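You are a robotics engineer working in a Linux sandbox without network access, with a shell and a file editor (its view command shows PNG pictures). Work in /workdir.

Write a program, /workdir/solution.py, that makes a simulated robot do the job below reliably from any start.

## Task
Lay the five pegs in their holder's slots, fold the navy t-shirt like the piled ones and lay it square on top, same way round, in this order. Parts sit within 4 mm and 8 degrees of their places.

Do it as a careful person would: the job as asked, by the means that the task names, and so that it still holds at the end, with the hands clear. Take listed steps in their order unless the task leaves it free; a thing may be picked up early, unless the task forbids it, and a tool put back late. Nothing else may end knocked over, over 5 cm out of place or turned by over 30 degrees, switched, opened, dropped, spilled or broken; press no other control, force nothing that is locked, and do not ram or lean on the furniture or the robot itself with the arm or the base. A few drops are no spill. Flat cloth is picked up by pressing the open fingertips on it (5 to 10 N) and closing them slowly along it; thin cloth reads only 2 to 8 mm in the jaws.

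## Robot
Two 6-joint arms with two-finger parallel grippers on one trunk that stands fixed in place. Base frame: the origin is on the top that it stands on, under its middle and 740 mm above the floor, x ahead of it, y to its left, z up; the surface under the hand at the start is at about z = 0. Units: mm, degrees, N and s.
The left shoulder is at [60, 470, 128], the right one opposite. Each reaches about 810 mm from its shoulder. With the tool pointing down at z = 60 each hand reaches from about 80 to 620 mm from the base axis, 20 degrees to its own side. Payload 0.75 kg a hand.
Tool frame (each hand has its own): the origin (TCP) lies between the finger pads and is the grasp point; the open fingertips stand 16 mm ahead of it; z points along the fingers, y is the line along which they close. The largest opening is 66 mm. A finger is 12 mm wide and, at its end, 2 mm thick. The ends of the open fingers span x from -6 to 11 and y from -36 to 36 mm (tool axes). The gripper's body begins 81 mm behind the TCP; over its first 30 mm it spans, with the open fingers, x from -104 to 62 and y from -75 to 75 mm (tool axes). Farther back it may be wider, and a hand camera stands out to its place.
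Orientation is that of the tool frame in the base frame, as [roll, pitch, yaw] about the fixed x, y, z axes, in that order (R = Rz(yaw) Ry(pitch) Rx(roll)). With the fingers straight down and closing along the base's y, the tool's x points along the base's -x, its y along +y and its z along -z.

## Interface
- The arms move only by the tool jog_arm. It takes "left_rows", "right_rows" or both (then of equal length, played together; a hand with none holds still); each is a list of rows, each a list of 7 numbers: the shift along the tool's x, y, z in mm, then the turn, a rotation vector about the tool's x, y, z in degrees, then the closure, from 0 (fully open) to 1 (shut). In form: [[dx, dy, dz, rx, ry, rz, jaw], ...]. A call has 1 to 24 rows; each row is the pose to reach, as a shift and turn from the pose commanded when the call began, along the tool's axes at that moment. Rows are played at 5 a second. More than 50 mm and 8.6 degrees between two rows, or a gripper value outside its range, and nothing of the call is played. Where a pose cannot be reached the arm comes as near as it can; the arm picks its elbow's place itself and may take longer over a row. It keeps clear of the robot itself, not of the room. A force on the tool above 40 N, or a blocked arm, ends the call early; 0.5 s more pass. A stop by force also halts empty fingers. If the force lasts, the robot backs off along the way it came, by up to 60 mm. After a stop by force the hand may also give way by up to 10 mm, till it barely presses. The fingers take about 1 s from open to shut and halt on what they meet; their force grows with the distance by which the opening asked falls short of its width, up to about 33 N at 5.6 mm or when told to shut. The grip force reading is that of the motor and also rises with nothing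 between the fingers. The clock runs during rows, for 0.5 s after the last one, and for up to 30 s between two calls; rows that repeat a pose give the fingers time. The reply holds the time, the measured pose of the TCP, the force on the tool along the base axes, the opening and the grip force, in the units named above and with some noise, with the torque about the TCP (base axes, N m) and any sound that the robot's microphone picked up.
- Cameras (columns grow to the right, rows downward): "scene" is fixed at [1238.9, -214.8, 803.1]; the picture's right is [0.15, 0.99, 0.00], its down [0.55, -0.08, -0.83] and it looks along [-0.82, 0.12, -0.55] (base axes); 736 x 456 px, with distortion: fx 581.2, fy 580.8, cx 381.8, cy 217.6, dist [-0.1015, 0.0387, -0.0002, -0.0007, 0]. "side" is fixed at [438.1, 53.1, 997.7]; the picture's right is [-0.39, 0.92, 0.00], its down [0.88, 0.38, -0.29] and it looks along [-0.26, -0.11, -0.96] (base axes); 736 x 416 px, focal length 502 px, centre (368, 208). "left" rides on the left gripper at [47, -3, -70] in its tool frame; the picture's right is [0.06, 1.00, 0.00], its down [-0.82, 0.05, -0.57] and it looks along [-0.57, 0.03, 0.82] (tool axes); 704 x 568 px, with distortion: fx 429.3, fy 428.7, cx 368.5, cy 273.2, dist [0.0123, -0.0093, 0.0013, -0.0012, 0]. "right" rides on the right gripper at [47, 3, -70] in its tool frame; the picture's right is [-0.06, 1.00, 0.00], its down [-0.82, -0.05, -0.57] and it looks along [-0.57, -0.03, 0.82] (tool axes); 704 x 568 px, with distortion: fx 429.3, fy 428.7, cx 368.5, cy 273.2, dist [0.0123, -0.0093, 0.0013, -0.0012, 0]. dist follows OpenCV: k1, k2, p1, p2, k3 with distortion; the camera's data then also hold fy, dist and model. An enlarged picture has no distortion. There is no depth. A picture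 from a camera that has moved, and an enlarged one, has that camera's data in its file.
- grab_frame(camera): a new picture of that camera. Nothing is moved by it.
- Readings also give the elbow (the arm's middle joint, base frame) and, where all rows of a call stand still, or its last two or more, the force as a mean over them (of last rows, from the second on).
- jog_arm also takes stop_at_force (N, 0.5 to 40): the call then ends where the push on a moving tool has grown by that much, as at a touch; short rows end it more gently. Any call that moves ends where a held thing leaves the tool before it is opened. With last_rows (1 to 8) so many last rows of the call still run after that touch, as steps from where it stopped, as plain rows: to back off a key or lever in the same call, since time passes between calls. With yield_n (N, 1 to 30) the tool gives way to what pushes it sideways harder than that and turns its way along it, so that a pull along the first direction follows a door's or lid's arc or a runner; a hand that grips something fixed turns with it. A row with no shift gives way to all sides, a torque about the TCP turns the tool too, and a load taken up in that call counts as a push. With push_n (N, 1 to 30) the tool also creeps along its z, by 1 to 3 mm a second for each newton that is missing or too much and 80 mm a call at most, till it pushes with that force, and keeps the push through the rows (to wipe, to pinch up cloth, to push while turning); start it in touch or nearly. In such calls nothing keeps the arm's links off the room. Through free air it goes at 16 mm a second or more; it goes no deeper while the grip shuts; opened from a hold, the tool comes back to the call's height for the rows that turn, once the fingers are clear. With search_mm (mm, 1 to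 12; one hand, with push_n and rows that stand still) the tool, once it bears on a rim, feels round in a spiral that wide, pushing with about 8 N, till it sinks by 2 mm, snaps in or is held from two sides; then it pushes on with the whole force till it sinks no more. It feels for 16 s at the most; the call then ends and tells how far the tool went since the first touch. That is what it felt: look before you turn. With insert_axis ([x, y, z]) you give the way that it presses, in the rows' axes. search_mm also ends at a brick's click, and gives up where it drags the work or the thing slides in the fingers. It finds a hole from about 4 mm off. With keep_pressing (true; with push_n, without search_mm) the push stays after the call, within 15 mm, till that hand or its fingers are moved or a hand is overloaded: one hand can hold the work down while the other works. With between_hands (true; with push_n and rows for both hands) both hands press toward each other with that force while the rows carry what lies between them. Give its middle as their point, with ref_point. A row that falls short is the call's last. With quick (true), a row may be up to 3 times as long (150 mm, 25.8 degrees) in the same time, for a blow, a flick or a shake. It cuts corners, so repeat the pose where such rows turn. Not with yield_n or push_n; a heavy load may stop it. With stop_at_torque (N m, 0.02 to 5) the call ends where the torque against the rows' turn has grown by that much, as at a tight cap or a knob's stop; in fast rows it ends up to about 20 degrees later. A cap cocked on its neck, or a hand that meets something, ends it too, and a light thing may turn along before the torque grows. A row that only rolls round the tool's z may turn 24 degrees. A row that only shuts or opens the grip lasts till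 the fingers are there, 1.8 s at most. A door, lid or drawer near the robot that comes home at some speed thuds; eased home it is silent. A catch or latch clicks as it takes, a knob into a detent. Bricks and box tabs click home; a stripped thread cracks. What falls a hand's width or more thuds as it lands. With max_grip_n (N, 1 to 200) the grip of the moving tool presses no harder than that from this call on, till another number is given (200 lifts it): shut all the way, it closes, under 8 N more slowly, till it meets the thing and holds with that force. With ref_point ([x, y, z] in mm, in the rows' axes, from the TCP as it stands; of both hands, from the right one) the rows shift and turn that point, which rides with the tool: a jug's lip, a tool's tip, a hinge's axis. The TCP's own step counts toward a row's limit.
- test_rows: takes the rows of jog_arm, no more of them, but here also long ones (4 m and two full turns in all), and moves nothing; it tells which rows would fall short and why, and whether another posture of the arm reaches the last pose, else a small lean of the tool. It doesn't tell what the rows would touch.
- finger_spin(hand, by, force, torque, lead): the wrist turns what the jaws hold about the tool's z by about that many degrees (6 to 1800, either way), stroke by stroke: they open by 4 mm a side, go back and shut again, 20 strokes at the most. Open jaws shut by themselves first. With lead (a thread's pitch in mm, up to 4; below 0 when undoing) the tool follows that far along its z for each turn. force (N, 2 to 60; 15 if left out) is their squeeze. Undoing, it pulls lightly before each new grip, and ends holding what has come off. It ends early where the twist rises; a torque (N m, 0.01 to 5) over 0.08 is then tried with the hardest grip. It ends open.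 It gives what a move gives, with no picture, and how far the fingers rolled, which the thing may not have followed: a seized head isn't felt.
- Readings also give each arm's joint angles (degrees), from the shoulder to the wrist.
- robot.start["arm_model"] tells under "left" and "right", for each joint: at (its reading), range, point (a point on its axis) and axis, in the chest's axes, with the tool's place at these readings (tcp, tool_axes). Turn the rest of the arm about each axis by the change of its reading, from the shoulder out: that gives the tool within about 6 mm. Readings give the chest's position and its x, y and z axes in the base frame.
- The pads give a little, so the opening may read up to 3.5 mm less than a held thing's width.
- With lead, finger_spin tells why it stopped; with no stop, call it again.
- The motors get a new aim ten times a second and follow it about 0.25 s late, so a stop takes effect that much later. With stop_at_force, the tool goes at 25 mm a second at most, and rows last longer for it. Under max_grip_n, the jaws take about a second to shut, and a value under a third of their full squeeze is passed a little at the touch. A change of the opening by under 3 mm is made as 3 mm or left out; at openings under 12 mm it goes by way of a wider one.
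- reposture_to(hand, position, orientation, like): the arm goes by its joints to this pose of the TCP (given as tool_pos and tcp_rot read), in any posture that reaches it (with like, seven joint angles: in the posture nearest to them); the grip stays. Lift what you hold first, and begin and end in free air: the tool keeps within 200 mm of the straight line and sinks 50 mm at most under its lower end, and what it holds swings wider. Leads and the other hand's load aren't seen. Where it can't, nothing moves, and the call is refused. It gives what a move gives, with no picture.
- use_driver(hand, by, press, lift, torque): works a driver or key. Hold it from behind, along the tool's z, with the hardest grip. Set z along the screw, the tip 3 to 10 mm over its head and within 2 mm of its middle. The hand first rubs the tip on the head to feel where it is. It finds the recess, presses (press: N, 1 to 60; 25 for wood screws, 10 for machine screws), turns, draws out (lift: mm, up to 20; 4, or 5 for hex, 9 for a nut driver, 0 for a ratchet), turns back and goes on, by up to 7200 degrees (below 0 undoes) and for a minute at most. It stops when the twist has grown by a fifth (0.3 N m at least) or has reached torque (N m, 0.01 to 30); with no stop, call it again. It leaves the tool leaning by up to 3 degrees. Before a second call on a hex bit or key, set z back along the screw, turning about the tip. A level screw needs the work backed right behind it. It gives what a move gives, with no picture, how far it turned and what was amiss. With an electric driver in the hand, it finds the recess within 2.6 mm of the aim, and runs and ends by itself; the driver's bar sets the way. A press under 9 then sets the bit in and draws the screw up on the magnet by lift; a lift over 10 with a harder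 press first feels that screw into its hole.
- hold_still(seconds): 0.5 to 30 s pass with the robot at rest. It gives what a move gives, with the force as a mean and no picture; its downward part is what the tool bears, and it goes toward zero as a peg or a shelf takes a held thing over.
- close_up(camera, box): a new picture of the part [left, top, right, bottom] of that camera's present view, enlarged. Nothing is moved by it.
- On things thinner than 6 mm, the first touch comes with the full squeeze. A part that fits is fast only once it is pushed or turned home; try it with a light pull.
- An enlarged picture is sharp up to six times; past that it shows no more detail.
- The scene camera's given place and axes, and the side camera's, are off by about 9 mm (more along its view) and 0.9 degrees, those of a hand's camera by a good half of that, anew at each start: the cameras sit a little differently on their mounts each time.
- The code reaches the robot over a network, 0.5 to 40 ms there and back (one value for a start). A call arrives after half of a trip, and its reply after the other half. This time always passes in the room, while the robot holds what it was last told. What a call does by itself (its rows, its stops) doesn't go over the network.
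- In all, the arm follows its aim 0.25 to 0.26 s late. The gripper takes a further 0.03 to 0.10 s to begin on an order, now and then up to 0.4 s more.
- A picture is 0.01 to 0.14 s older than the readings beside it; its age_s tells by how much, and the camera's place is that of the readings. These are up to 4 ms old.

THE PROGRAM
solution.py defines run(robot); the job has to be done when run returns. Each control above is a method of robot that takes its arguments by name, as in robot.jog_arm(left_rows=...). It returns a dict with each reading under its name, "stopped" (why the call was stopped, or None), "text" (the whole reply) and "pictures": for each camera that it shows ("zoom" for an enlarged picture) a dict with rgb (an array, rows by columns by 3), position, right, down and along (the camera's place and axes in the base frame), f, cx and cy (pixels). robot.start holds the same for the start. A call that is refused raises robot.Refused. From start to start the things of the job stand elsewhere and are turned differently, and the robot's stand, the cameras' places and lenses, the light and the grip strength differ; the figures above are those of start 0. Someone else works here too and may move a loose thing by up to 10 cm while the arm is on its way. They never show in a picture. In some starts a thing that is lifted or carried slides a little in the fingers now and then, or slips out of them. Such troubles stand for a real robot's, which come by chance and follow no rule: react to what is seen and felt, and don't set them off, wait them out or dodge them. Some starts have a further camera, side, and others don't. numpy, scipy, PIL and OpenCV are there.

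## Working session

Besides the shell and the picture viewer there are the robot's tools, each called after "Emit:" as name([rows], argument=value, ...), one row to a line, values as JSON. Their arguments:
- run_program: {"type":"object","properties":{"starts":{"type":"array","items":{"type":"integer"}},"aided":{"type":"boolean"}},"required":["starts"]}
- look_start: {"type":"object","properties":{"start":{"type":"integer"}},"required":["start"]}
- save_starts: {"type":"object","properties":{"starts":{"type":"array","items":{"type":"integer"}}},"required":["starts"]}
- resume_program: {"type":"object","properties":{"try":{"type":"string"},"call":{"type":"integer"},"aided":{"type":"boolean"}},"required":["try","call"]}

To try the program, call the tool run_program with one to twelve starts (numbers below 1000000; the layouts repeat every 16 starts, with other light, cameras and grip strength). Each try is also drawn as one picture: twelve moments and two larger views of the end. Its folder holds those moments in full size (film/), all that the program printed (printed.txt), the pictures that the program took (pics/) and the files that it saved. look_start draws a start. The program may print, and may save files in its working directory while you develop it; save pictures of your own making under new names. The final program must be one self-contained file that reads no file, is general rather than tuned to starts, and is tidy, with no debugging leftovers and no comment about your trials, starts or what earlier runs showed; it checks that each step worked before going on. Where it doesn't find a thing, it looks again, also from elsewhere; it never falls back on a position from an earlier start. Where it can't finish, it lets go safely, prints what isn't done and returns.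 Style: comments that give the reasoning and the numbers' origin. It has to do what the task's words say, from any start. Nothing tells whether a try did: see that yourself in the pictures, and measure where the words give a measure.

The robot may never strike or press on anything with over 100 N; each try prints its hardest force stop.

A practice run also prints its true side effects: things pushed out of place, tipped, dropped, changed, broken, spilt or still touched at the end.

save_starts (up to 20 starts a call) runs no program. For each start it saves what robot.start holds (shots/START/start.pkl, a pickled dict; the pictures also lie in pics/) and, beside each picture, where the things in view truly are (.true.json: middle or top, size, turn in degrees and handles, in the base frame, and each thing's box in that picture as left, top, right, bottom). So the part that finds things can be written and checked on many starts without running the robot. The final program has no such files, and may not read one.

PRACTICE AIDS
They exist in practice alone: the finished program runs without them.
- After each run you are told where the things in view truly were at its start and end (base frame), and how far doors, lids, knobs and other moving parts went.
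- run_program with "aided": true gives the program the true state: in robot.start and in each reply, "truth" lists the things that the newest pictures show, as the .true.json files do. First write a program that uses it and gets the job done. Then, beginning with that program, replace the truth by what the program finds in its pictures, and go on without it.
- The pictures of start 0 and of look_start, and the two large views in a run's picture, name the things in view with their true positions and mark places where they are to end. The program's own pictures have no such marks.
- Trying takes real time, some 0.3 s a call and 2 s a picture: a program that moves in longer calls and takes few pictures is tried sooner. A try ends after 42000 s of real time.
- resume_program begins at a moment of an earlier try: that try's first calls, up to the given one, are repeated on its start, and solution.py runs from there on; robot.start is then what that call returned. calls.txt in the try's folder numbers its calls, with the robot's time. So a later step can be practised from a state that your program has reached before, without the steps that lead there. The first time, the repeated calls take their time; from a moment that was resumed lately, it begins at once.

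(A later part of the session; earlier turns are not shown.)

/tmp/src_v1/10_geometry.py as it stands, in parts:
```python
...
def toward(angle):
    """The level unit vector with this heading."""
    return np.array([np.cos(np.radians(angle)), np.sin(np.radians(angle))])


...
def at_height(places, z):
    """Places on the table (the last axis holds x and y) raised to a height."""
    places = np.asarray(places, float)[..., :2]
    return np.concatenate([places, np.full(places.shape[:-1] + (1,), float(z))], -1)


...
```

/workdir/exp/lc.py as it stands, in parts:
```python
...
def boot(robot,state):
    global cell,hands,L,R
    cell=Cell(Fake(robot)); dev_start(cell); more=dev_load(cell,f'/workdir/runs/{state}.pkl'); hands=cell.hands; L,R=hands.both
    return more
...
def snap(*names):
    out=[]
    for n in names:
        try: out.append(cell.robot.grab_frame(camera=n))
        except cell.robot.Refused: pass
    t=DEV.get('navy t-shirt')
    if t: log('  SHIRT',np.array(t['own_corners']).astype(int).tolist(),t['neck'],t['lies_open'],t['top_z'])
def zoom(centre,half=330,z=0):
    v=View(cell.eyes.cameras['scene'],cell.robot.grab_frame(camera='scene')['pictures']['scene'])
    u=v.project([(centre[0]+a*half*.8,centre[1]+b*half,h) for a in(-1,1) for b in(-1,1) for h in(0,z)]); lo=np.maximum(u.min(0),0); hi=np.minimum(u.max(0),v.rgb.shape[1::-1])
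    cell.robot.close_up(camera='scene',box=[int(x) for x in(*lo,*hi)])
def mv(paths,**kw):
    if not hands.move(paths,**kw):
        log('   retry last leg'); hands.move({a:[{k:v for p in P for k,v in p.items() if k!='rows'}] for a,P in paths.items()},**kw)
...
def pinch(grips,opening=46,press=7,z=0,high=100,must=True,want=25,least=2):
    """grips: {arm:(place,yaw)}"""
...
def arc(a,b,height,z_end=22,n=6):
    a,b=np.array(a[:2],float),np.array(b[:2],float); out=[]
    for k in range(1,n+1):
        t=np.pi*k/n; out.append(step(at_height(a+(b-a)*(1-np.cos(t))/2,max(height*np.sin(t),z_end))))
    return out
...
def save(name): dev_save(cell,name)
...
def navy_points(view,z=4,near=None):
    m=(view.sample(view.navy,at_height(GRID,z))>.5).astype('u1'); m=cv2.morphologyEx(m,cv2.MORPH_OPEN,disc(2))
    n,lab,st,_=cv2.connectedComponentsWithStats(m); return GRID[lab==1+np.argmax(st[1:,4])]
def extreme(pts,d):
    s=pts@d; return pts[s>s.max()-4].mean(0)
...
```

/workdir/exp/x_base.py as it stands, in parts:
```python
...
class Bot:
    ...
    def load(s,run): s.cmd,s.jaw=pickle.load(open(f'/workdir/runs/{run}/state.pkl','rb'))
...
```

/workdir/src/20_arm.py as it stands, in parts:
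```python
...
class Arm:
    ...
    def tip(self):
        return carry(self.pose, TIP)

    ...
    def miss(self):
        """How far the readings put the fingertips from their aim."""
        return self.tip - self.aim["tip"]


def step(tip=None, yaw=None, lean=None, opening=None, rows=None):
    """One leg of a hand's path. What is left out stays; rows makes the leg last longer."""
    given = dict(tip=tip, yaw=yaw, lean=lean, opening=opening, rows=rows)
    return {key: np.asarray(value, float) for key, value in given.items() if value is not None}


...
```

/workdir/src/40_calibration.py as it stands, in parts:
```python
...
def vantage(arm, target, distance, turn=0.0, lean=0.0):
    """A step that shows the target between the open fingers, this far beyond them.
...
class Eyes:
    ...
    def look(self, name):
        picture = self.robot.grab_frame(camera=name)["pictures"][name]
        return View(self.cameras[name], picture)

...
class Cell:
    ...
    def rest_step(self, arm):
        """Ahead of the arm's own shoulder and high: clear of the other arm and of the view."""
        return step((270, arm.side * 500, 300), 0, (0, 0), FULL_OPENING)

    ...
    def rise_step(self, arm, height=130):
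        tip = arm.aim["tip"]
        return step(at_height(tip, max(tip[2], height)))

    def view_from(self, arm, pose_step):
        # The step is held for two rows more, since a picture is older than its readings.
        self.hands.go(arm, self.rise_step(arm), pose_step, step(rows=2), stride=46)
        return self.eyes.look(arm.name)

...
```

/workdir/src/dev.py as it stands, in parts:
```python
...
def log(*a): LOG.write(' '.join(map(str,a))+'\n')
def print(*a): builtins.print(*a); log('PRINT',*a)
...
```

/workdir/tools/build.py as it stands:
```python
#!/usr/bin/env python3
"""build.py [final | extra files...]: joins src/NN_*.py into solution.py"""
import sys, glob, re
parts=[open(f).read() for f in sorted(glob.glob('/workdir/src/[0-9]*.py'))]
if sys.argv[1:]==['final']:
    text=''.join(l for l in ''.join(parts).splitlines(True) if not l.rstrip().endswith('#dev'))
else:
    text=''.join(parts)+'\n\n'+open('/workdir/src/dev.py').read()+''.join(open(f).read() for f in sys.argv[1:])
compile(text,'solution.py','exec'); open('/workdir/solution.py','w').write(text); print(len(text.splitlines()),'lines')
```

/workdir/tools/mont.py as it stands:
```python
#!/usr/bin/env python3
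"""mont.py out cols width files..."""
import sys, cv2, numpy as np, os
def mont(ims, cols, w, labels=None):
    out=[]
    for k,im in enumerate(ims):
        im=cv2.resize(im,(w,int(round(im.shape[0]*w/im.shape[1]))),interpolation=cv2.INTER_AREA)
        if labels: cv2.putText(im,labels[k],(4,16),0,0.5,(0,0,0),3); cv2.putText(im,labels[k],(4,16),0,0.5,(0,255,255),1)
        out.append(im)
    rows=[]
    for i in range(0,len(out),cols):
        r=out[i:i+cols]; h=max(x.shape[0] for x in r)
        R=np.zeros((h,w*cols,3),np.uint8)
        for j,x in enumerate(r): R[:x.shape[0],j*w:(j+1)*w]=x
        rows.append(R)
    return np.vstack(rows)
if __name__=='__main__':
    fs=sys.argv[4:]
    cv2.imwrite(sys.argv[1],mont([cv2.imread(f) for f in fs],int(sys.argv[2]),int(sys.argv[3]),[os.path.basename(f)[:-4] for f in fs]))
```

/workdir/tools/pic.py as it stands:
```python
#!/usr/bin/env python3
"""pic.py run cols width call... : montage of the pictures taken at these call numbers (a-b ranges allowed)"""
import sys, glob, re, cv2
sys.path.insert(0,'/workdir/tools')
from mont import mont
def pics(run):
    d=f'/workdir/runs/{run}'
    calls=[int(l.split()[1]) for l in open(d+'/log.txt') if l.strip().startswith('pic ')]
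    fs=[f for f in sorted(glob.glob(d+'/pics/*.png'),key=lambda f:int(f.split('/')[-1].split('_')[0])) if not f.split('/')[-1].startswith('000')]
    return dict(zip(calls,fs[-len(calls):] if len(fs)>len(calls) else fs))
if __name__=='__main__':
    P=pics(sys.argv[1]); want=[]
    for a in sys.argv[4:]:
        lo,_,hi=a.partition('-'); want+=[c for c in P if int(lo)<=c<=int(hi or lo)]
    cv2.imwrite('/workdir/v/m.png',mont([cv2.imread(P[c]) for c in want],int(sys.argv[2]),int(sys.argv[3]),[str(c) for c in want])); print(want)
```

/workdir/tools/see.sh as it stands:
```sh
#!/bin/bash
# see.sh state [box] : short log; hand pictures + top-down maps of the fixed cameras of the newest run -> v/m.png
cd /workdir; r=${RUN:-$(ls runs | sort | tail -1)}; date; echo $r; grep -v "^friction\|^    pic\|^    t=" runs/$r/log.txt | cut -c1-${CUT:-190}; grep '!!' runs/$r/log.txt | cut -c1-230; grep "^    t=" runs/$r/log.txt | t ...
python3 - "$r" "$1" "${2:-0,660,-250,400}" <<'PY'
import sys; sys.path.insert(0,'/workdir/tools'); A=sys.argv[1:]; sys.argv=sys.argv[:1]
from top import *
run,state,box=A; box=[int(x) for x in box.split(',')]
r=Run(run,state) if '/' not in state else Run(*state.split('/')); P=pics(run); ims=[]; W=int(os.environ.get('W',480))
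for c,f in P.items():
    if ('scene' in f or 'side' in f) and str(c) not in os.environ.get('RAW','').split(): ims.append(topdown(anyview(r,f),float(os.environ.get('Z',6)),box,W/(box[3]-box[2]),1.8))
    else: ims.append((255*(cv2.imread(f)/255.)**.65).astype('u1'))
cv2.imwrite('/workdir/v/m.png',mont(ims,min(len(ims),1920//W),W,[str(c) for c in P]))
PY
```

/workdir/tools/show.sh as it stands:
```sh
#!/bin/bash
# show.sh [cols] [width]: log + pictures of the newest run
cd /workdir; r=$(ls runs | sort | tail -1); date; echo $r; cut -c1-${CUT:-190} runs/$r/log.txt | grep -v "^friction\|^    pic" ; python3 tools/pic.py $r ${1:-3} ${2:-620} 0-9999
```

View /workdir/v/m.png

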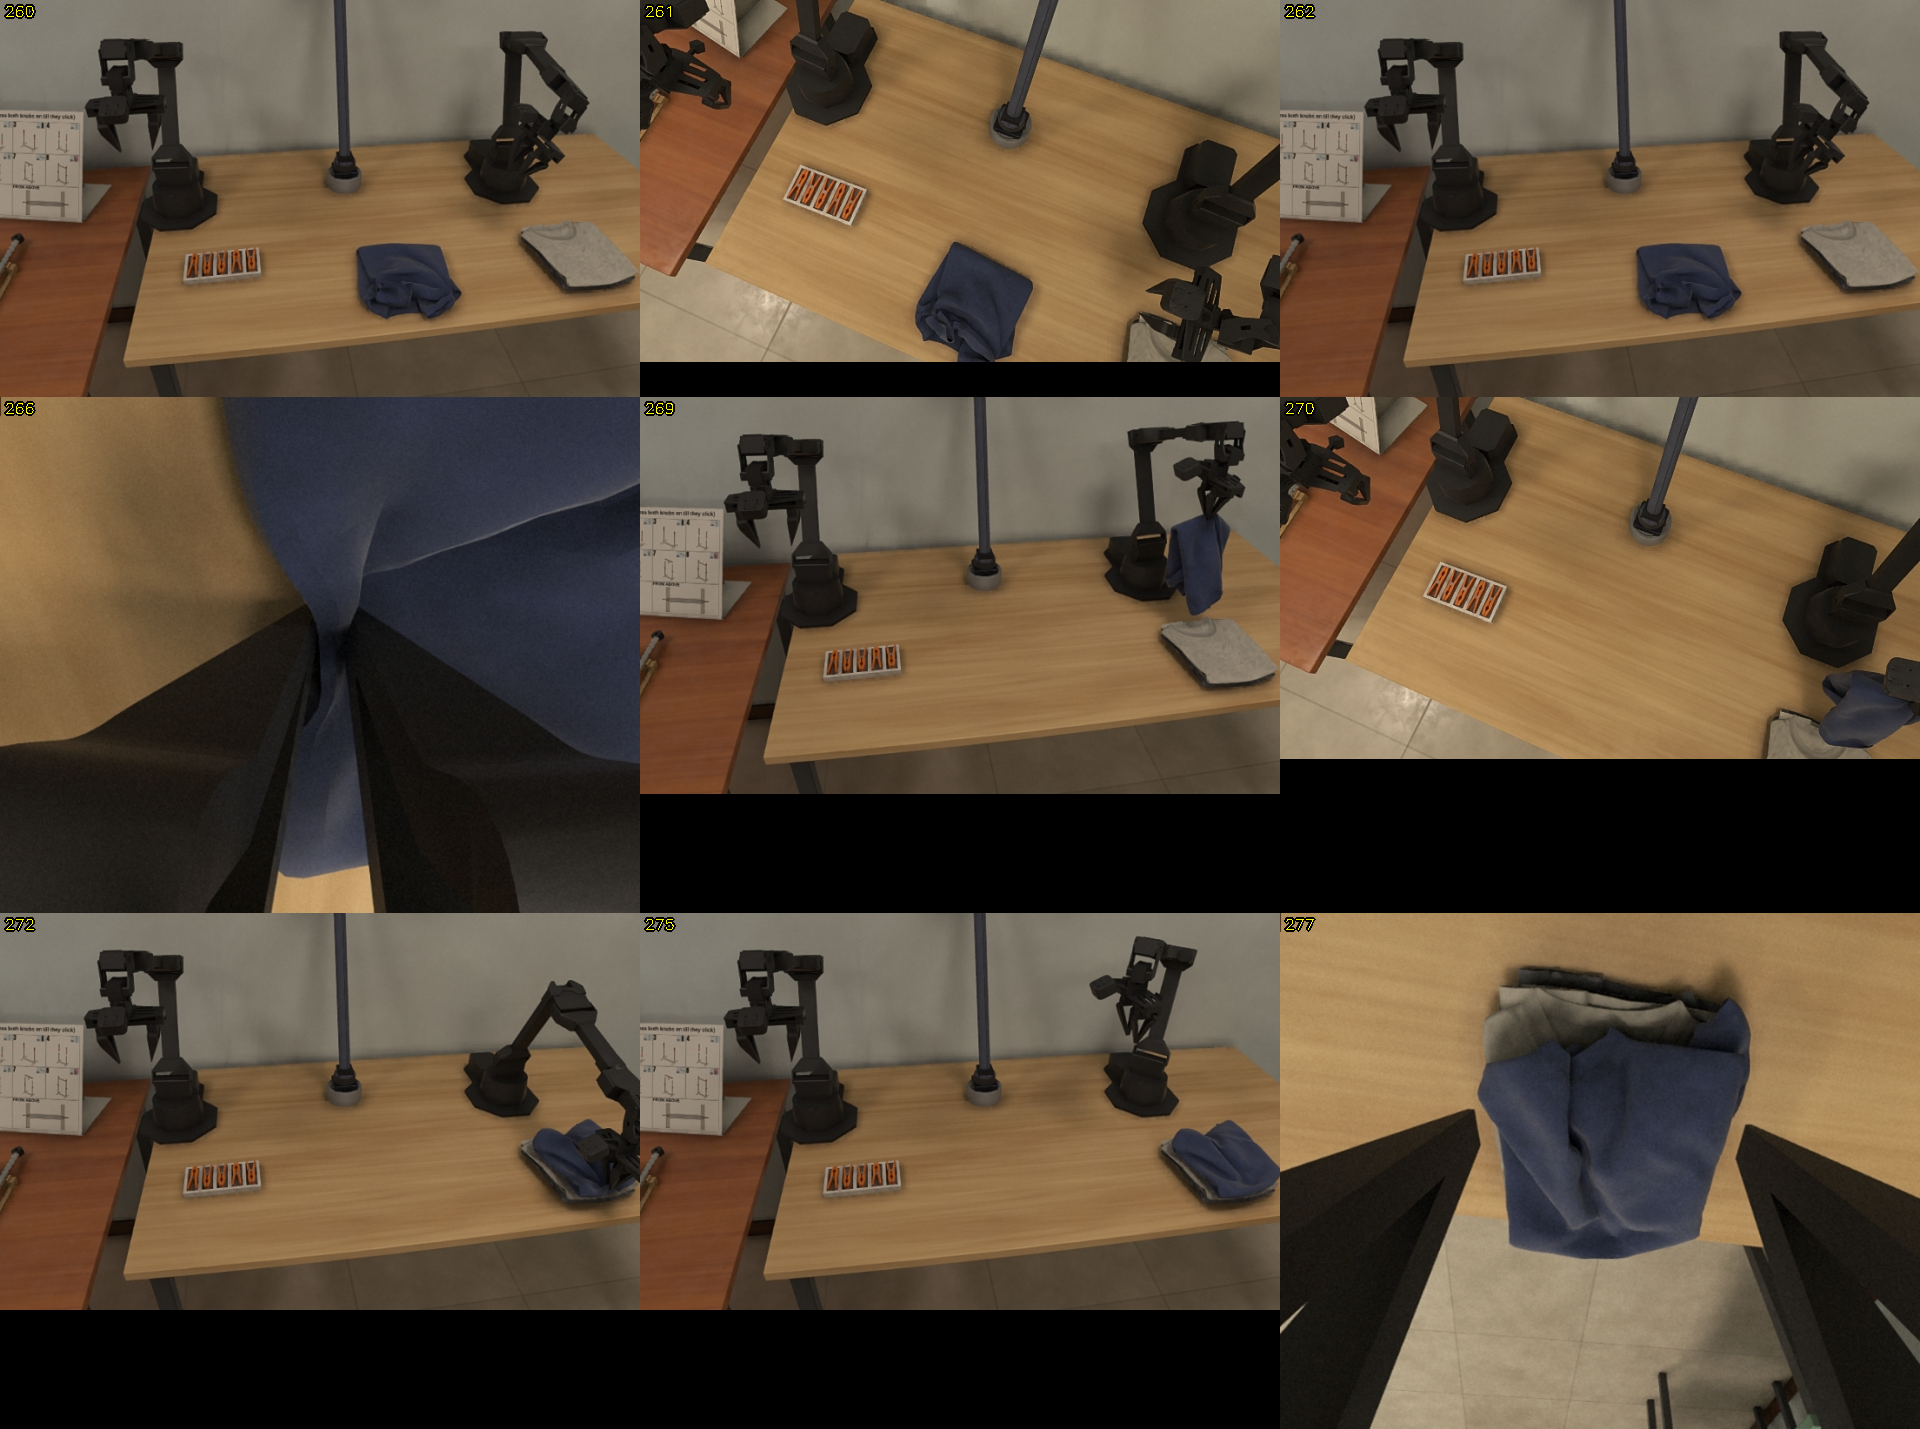

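```bash
cd /workdir; python3 -c "
import json
d=json.load(open('shots/0/pics/000_scene.true.json'))
print(d.keys() if isinstance(d,dict) else len(d))
for k,v in d.items():
    if isinstance(v,list):
        for t in v:
            if 'peg' not in str(t.get('name')): print(t)
    else: print(k,v)
"; grep -h "SHIRT" runs/02[5-9]_start0/log.txt runs/031_start0/log.txt | cut -c1-160; cat runs/031_start0/printed.txt | head; cat tools/lib.py
```

```text
dict_keys(['time_s', 'things'])
time_s 0.0
{'name': 'navy t-shirt', 'centre': [371.0, 252.0, 26.0], 'corners': [[375.0, 103.0, 8.0], [497.0, 278.0, 5.0], [372.0, 386.0, 30.0], [254.0, 224.0, 3.0]], 'top_z': 80.0, 'own_corners': [[427.0, 272.0, 6.0], [398.0, 227.0, 2.0], [363.0, 286.0, 1.0], [363.0, 106.0, 7.0]], 'lies_open': 0.2, 'neck': [329.0, 216.0, 2.0], 'box': [473, 252, 603, 337]}
  SHIRT [[282, 240, 40], [259, -84, 51], [256, -128, 381], [256, 362, 391]] [300.0, 109.0, 291.0] 0.18 412.0
  SHIRT [[226, 248, 10], [233, -89, 12], [518, -128, 8], [523, 364, 13]] [582.0, 108.0, -45.0] 0.73 36.0
  SHIRT [[226, 248, 10], [233, -89, 12], [516, -128, 8], [524, 366, 13]] [577.0, 108.0, -48.0] 0.73 38.0
  SHIRT [[101, 249, 7], [106, -78, 13], [441, -165, 1], [448, 351, 1]] [549.0, 87.0, 2.0] 0.92 28.0
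  SHIRT [[82, 250, 3], [96, -84, 4], [441, -165, 1], [448, 351, 1]] [549.0, 87.0, 2.0] 0.93 24.0
  SHIRT [[82, 248, 3], [147, -92, 7], [392, 39, 22], [448, 351, 1]] [549.0, 88.0, 2.0] 0.74 42.0
  SHIRT [[138, 243, 4], [145, -91, 8], [392, 31, 17], [379, 132, 17]] [550.0, 88.0, 2.0] 0.52 42.0
  SHIRT [[129, 146, 25], [127, 40, 30], [390, 23, 17], [379, 132, 17]] [550.0, 88.0, 2.0] 0.47 41.0
  SHIRT [[101, 170, 45], [94, 27, 30], [413, -159, 1], [412, 344, 1]] [541.0, 90.0, 2.0] 0.79 46.0
  SHIRT [[101, 221, 16], [97, 28, 35], [420, 76, 26], [405, 106, 22]] [540.0, 92.0, 2.0] 0.61 41.0
  SHIRT [[145, 251, 3], [134, -87, 4], [400, 56, 10], [403, 109, 38]] [550.0, 69.0, 2.0] 0.55 41.0
  SHIRT [[88, 111, 24], [69, 61, 19], [386, 59, 11], [391, 113, 35]] [539.0, 63.0, 2.0] 0.5 40.0
  SHIRT [[222, 90, 27], [197, 32, 19], [288, 52, 6], [320, 143, 9]] [276.0, 47.0, 53.0] 0.27 56.0
  SHIRT [[223, 92, 26], [197, 33, 17], [288, 52, 7], [321, 144, 9]] [251.0, 45.0, 35.0] 0.28 59.0
  SHIRT [[317, 426, 62], [295, 354, 28], [381, 384, 34], [411, 424, 136]] [351.0, 377.0, 64.0] 0.18 168.0
  SHIRT [[306, 519, 55], [295, 453, 58], [381, 478, 47], [404, 586, 56]] [352.0, 490.0, 63.0] 0.24 96.0
  SHIRT [[304, 518, 53], [295, 451, 58], [381, 477, 47], [403, 585, 56]] [351.0, 488.0, 63.0] 0.25 96.0
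import sys, glob, pickle, json, time, os
sys.path.insert(0,'/workdir/tools')
from mont import mont
exec(''.join(open(f).read() for f in sorted(glob.glob('/workdir/src/[0-8]*.py'))))
np.set_printoptions(precision=1,suppress=True,linewidth=200)
log=print
class Run:
    def __init__(s,d,state='state'):
        s.d=f'/workdir/runs/{d}'; s.st=pickle.load(open(f'{s.d}/{state}.pkl' if '/' not in state else f'/workdir/runs/{state}.pkl','rb')); start=pickle.load(open('/workdir/shots/0/start.pkl','rb')); s.cams={}
        for n,c in s.st['cams'].items():
            arm=None
            if n!='scene': arm=Arm(n,start); arm.__dict__.update(s.st['arms'][n])
            cam=s.cams[n]=Camera(n,arm); cam.errors[:]=c['errors']; cam.wood_samples=c['wood_samples']; cam.fingers=c['fingers']
    def files(s,cam=''): return sorted(glob.glob(f'{s.d}/pics/*{cam}.png'))
    def view(s,n):
        f=n if isinstance(n,str) else glob.glob(f'{s.d}/pics/{n:03d}_*.png')[0]
        p=json.load(open(f[:-4]+'.json')); p['rgb']=cv2.imread(f)[...,::-1].copy(); return View(s.cams[os.path.basename(f)[:-4].split('_')[1]],p)
def rectify(v,pose,z,half=(60,100),res=6):
    g=np.stack(np.meshgrid(np.arange(-half[1],half[1],1/res),np.arange(-half[0],half[0],1/res)),-1)[...,::-1]
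    return v.sample(v.rgb[...,::-1],carry(pose,at_height(g,z))).clip(0,255).astype('u1')
```

```bash
cd /workdir; python3 tools/mont.py v/m.png 4 480 $(for i in 0 1 2 3 4 5 6 7 8 9 10 11 12 13 14 15; do echo shots/$i/pics/000_scene.png; done)
```

```text
(no output)
```

View /workdir/v/m.png

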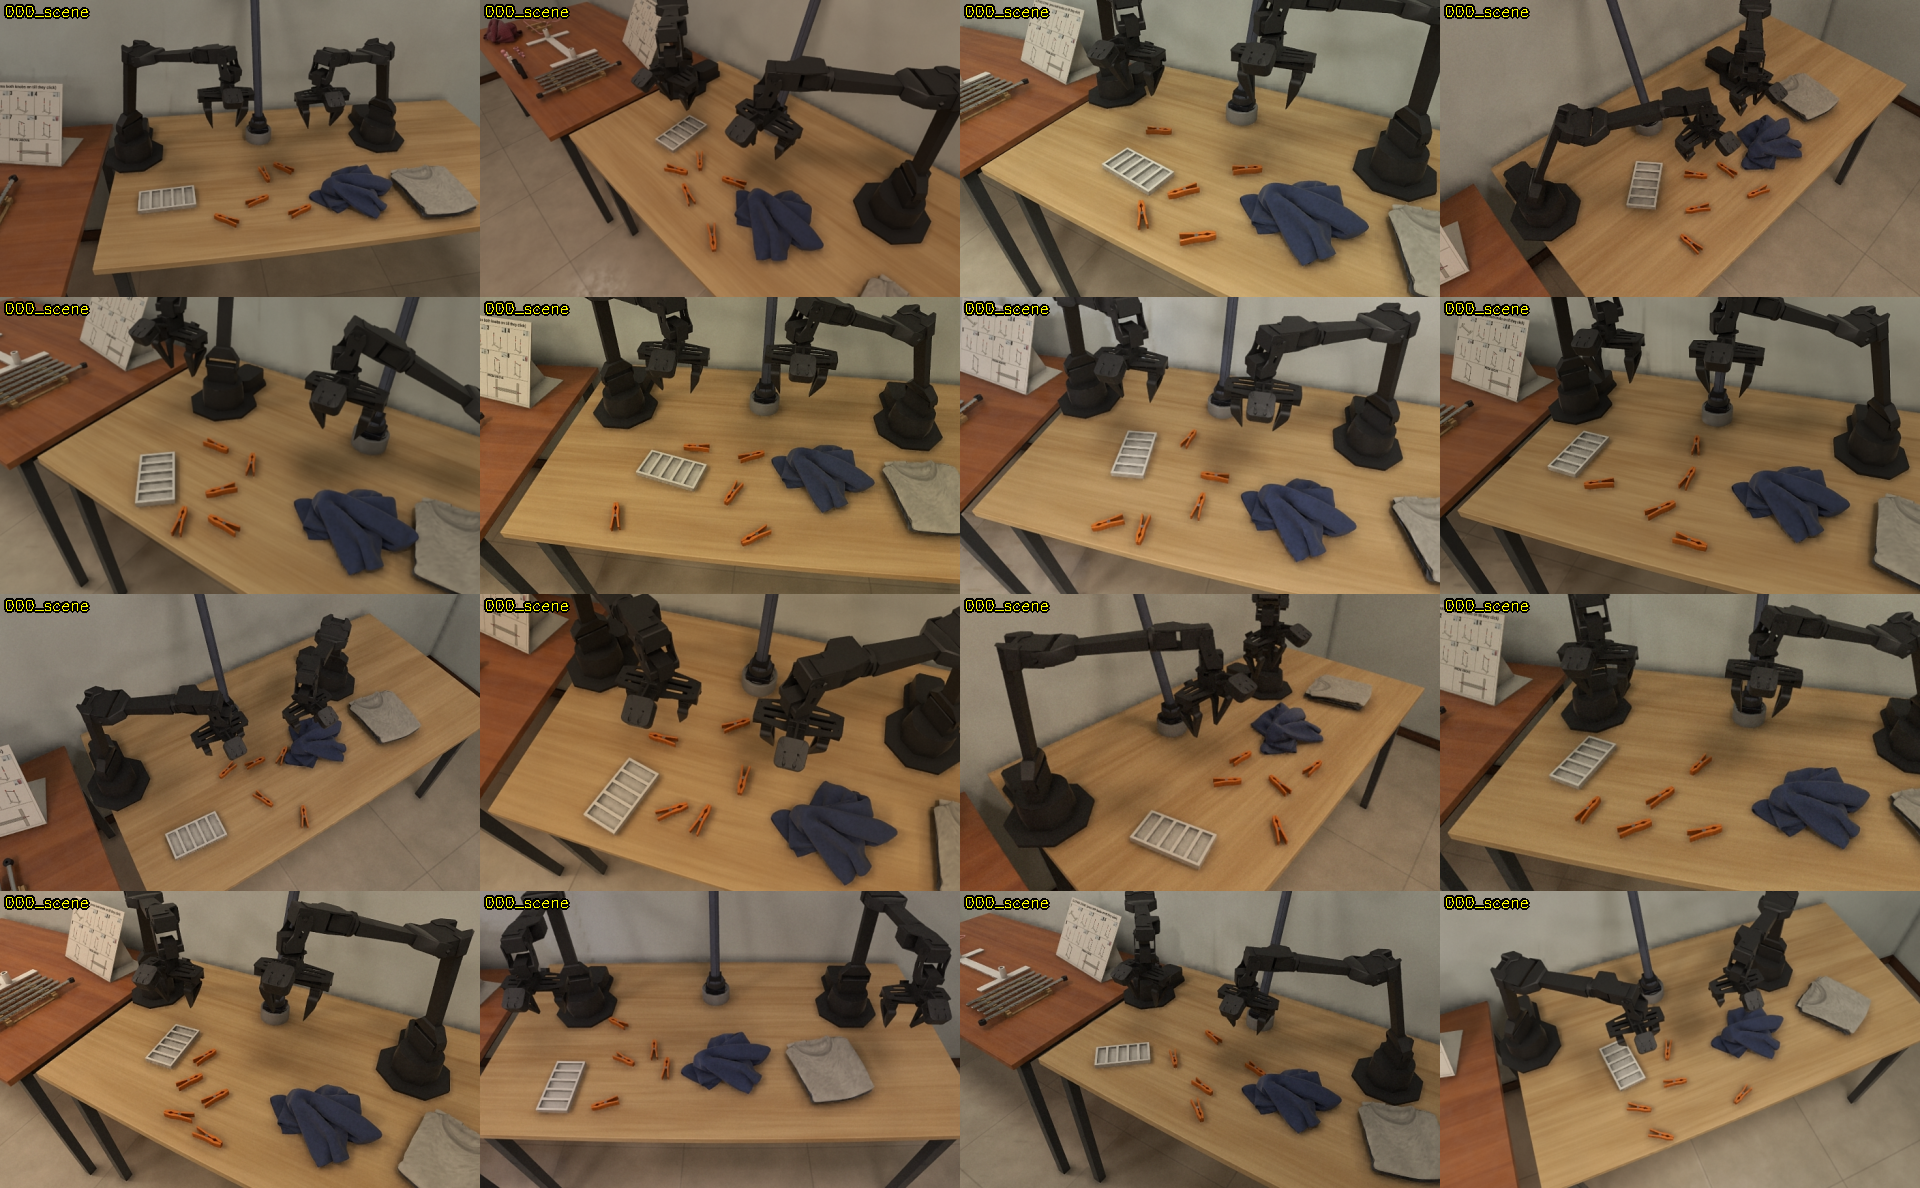

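```bash
cd /workdir; RUN=029_start0 W=640 tools/see.sh 029_start0/s1 0,660,-200,350
```

```text
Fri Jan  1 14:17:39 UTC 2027
029_start0
PINCH 0 2.5 [('right', 2.4, array([ 397.2, -136.5,    5.2]), array([3.2, 9.5]), 24)]
FOLD [ 397.2 -136.5] [398.  95.] [399.3  93.1   9.5] 2.4
PINCH 0 2.7 [('left', 1.8, array([393. , 313.7,   5.2]), array([ 4. , -6.3]), 24)]
FOLD [393.  313.7] [395.  70.] [399.3  73.7  11.1] 1.8
  SHIRT [[145, 251, 3], [134, -87, 4], [400, 56, 10], [403, 109, 38]] [550.0, 69.0, 2.0] 0.55 41.0
SAVED s0 after call 235
PINCH 0 2.3 [('right', 2.1, array([148.2, -75.3,   3. ]), array([0.2, 3.7]), 24)]
FOLD [148.2 -75.3] [100.  52.] [92.9 52.5 11.6] 2.1
PINCH 0 1.9 [('left', 0.0, array([159.1, 241.5,   4.4]), array([ 0.1, -1.5]), 24)]
PINCH 1 2.8 [('left', 2.1, array([153. , 240.1,   4.8]), array([-1. , -2.9]), 24)]
FOLD [153.  240.1] [ 95. 116.] [ 95.4 119.4   9.8] 1.8
  SHIRT [[88, 111, 24], [69, 61, 19], [386, 59, 11], [391, 113, 35]] [539.0, 63.0, 2.0] 0.5 40.0
SAVED s1 after call 253
    t=441.4 w=364 #251 n=17 l tip=[248.9
```

View /workdir/v/m.png

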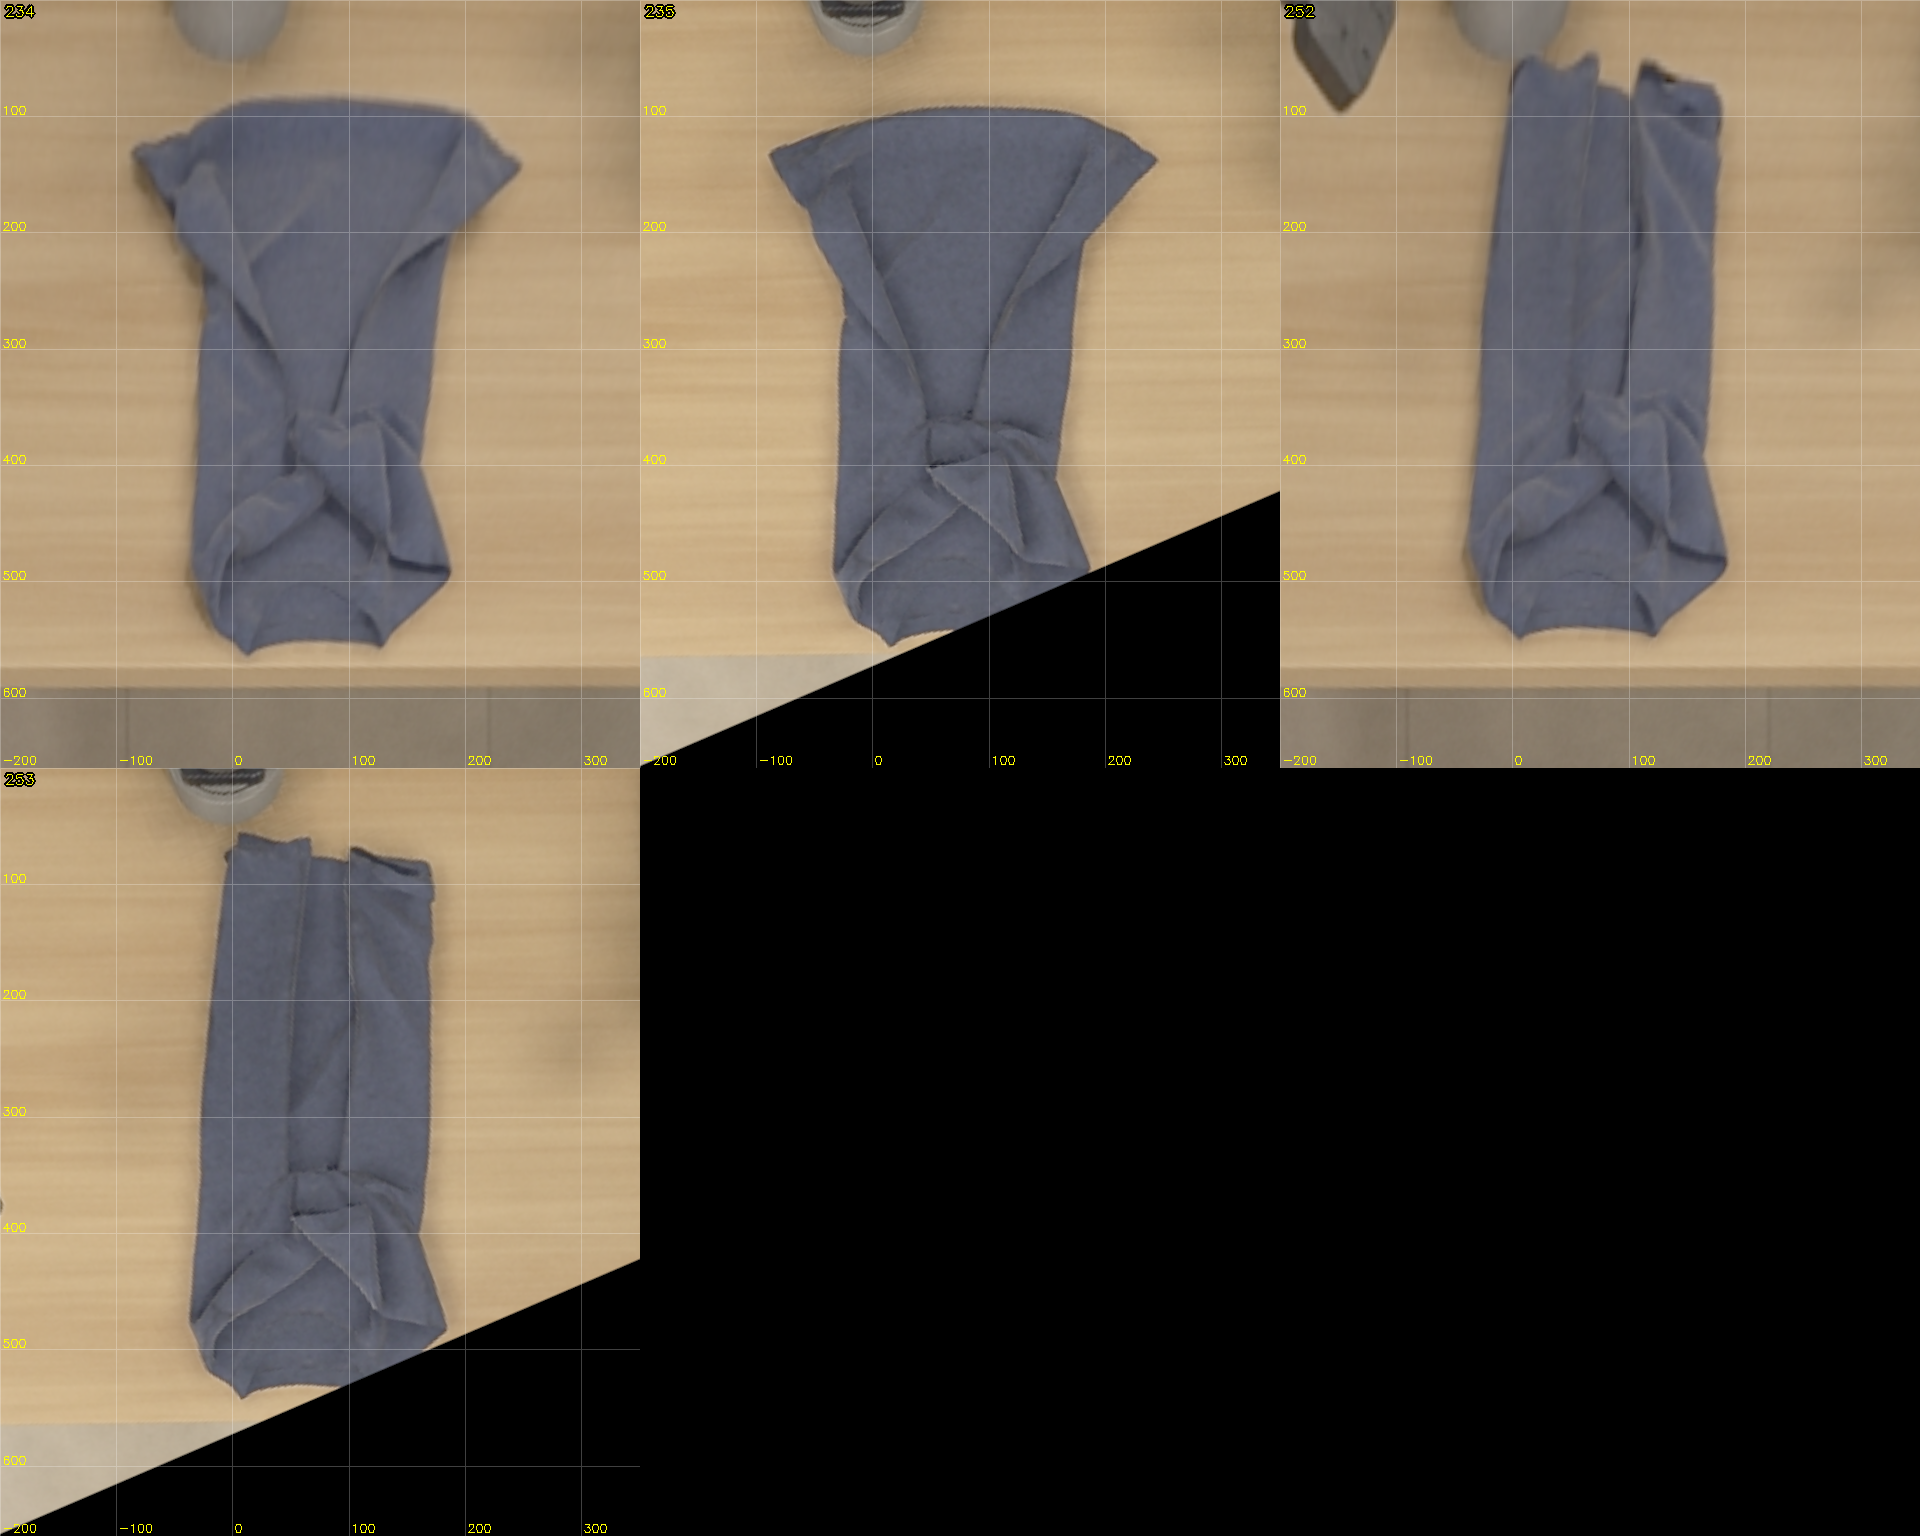

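```bash
cd /workdir; cat > exp/e17.py <<'EOF'
def scoop2(arm,edge,d,tilt=40,opening=50,deep=30,yaw=None,z=1):
    d=np.array(d,float); s,c=np.sin(np.radians(tilt)),np.cos(np.radians(tilt)); e=np.array(edge[:2],float)
    def at(along,z,w): return at_height(e+d*(along+c*w/2),z+s*w/2)
    mv({arm:[cell.rise_step(arm,110),step(at(-18,70,opening),yaw,tilt*d,opening),step(at(-18,10,opening))]},stride=46)
    mv({arm:[step(at(-14,z,opening),rows=2)]}); log('SCOOP down',arm.miss(),arm.force)
    mv({arm:[step(at(deep,z,opening),rows=4)]}); log('SCOOP in',arm.miss(),arm.force); cell.eyes.look(arm.name)
    mv({arm:[step(at(deep,z+2,16),opening=16,rows=3),step(at(deep,z+5,0),opening=0,rows=2)]}); log('SCOOP',arm.width,arm.tip,arm.force)
def main(robot):
    boot(robot,'029_start0/s1')
    pinch({L:((108,169),-90),R:((110,-10),90)},opening=44,high=80,want=32)
    yl,yr=L.tip[1],R.tip[1]
    mv({a:arc(a.tip,(485,y),150,26,8) for a,y in((L,yl-8),(R,yr-22))},stride=35); log('W',L.width,R.width)
    mv({a:[step(opening=30,rows=2),step(a.aim['tip']+(35,0,4),rows=3),step(a.aim['tip']+(35,0,80))] for a in(L,R)})
    mv({R:[cell.rest_step(R)],L:[step((300,350,200))]},stride=48)
    snap('scene','side'); save('s1')
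    v=cell.eyes.look('scene'); d=toward(-41); e=extreme(navy_points(v,z=12),-d); log('CORNER',e)
    scoop2(L,e,d,yaw=-131); cell.eyes.look('left'); save('s2')
    g=L.tip[:2]
    mv({L:[step(at_height(g+d*40,120),lean=(0,0)),step(at_height(g+d*110,260)),step(at_height(g+d*130,350)),step((330,250,385),-90),step((298,393,385),-45),step(rows=3)]},stride=35)
    snap('scene','side'); log('W',L.width); save('s3')
    u=toward(45); p=np.array((298,393.))
    mv({L:[step(at_height(p+10*u,346)),step(at_height(p+60*u,315)),step(at_height(p+200*u,176))]},stride=25); snap('scene')
    mv({L:[step(at_height(p+270*u,95),lean=-30*u),step(at_height(p+295*u,60),lean=-40*u)]},stride=25)
    snap('scene'); mv({L:[step(L.aim['tip']+(*(-8*u),8),opening=26,rows=2),step(L.aim['tip']+(*(40*u),20)),step(L.aim['tip']+(*(40*u),100))]})
    mv({L:[step((250,300,300),0,(0,0))]},stride=48); snap('scene'); zoom((412,508),200,80)
    cell.view_from(L,vantage(L,(412,508),300)); save('s4'); log([ (t['name'],t.get('centre')) for t in DEV['truth'] if 'peg' not in t['name']])
EOF
python3 tools/build.py exp/lc.py exp/e17.py
```

```text
1535 lines
```

Emit:
resume_program(try="029_start0", call=253, aided=true)

```text
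start 0: the program ran to its end; ended at 491 s after 31 calls; force stops 1, the hardest at 45 N; side effects: none; picture: runs/032_start0/film.png
truly, at the start (base frame, mm): peg holder middle [325.0, -342.0, 8.0], turned -177.0 degrees; line peg middle [430.0, 59.0, 8.0], turned 112.0 degrees; line peg middle [368.0, -62.0, 8.0], turned 111.0 degrees; line peg middle [438.0, -167.0, 8.0], turned -122.0 degrees; line peg middle [212.0, 54.0, 8.0], turned -133.0 degrees; line peg middle [240.0, -16.0, 8.0], turned 10.0 degrees; navy t-shirt middle [371.0, 252.0, 26.0], its own corners (two of the hem, then the upper outer ends) [[427.0, 272.0, 6.0], [398.0, 227.0, 2.0], [363.0, 286.0, 1.0], [363.0, 106.0, 7.0]], the middle of its top edge [329.0, 216.0, 2.0], 20% lying open
truly, at the end (base frame, mm): peg holder middle [322.0, -343.0, 8.0], turned -178.0 degrees; line peg middle [319.0, -274.0, 14.0], turned 1.0 degrees; line peg middle [322.0, -377.0, 14.0], turned 2.0 degrees; line peg middle [324.0, -408.0, 14.0], turned 179.0 degrees; line peg middle [322.0, -309.0, 14.0], turned -178.0 degrees; line peg middle [321.0, -344.0, 14.0], turned 2.0 degrees; navy t-shirt middle [442.0, 505.0, 54.0], its own corners (two of the hem, then the upper outer ends) [[355.0, 541.0, 46.0], [369.0, 448.0, 43.0], [373.0, 345.0, 3.0], [431.0, 485.0, 50.0]], the middle of its top edge [340.0, 487.0, 43.0], 27% lying open; piled t-shirt middle [412.0, 508.0, 31.0], turned 94.0 degrees; piled t-shirt middle [399.0, 513.0, 10.0], turned 91.0 degrees
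```

```bash
cd /workdir; tools/show.sh 3 640 | grep -v "^    t=" ; grep '!!' runs/032_start0/log.txt | cut -c1-250
```

```text
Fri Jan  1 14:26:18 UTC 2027
032_start0
PINCH 0 7.7 [('left', 8.4, array([110.8, 165.7,   2.8]), array([ 2.8, -3.3]), 32), ('right', 2.8, array([104.8,   5.4,   3. ]), array([-5.2, 15.4]), 32)]
W 8.4 2.8
  SHIRT [[547, 103, 2], [506, 45, 42], [381, 59, 15], [415, 108, 22]] [531.0, 57.0, 2.0] 0.26 52.0
SAVED s1 after call 261
CORNER [321.9 168.1]
SCOOP down [-1.1 -1.3  1.3] [-6.7  7.6  9. ]
   retry last leg
SCOOP in [ 1.2 -0.5  5.4] [-2.9  2.6  0. ]
SCOOP 7.3 [349.1 146.4  14. ] [ 3.  -3.5  1. ]
SAVED s2 after call 269
  SHIRT [[261, 447, 209], [346, 420, 100], [322, 337, 59], [320, 392, 238]] [239.0, 404.0, 179.0] 0.11 424.0
W 6.6
SAVED s3 after call 273
  SHIRT [[356, 540, 43], [368, 450, 43], [355, 350, 3], [418, 474, 61]] [316.0, 468.0, 43.0] 0.19 214.0
  SHIRT [[356, 542, 47], [369, 448, 43], [373, 345, 3], [431, 486, 50]] [341.0, 489.0, 47.0] 0.27 92.0
  SHIRT [[355, 541, 46], [369, 448, 43], [373, 345, 3], [431, 485, 50]] [340.0, 487.0, 43.0] 0.27 85.0
SAVED s4 after call 284
[('navy t-shirt', [442.0, 505.0, 54.0]), ('piled t-shirt', [412.0, 508.0, 31.0]), ('piled t-shirt', [399.0, 513.0, 10.0])]
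[260, 261, 262, 267, 269, 272, 273, 275, 277, 280, 281, 282, 284]
    t=467.7 w=192 #265 n=4 l tip=[328.5 158.5  18.2] miss=[-30.5  22.6   1.2] F=[ 2.1 -2.1  0.8] w=50.0 !! stopped in row 3 (left hand): the force on the tool passed its limit at 45 N (the readings are from after the stop); the commanded pose is now 
    t=469.0 w=203 #266 n=1 l tip=[360.1 135.4  22.5] miss=[ 1.2 -0.5  5.4] F=[-2.9  2.6  0. ] w=49.0 !! None ['stops so far: 1, the hardest at 45 N']
    t=470.6 w=221 #268 n=5 l tip=[349.1 146.4  14. ] miss=[ 4.6 -2.1  8. ] F=[ 3.  -3.5  1. ] w=7.3 !! None ['stops so far: 1, the hardest at 45 N']
    t=476.7 w=286 #270 n=24 l tip=[325.5 273.3 388.1] miss=[0.  2.9 3.1] F=[ 4.3 -3.3  4.3] w=6.6 !! None ['stops so far: 1, the hardest at 45 N']
    t=479.1 w=311 #271 n=9 l tip=[299.6 395.8 386.5] miss=[1.6 2.8 1.5] F=[ 2.9 -0.5  3.7] w=6.6 !! None ['stops so far: 1, the hardest at 45 N']
    t=482.3 w=346 #274 n=13 l tip=[439.3 534.  176.7] miss=[-0.1 -0.4  0.7] F=[-4.5 -0.9 -2.1] w=6.6 !! None ['stops so far: 1, the hardest at 45 N']
    t=484.4 w=374 #276 n=7 l tip=[509.  600.4  62.5] miss=[ 2.4 -1.2  2.5] F=[-9.2 -5.3  0.8] w=6.6 !! None ['stops so far: 1, the hardest at 45 N']
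    t=486.2 w=397 #278 n=6 l tip=[532.3 627.7 154.1] miss=[-2.6 -2.1 -5.9] F=[8.7 3.5 1.5] w=25.9 !! None ['stops so far: 1, the hardest at 45 N']
    t=488.9 w=402 #279 n=11 l tip=[247.9 303.3 305.6] miss=[-2.1  3.3  5.6] F=[ 0.3 -0.4 -2. ] w=25.9 !! None ['stops so far: 1, the hardest at 45 N']
    t=491.2 w=406 #283 n=8 l tip=[277.2 495.9 267.7] miss=[-0.6  2.4  0.7] F=[ 0.6 -2.   2. ] w=65.5 !! None ['stops so far: 1, the hardest at 45 N']
```

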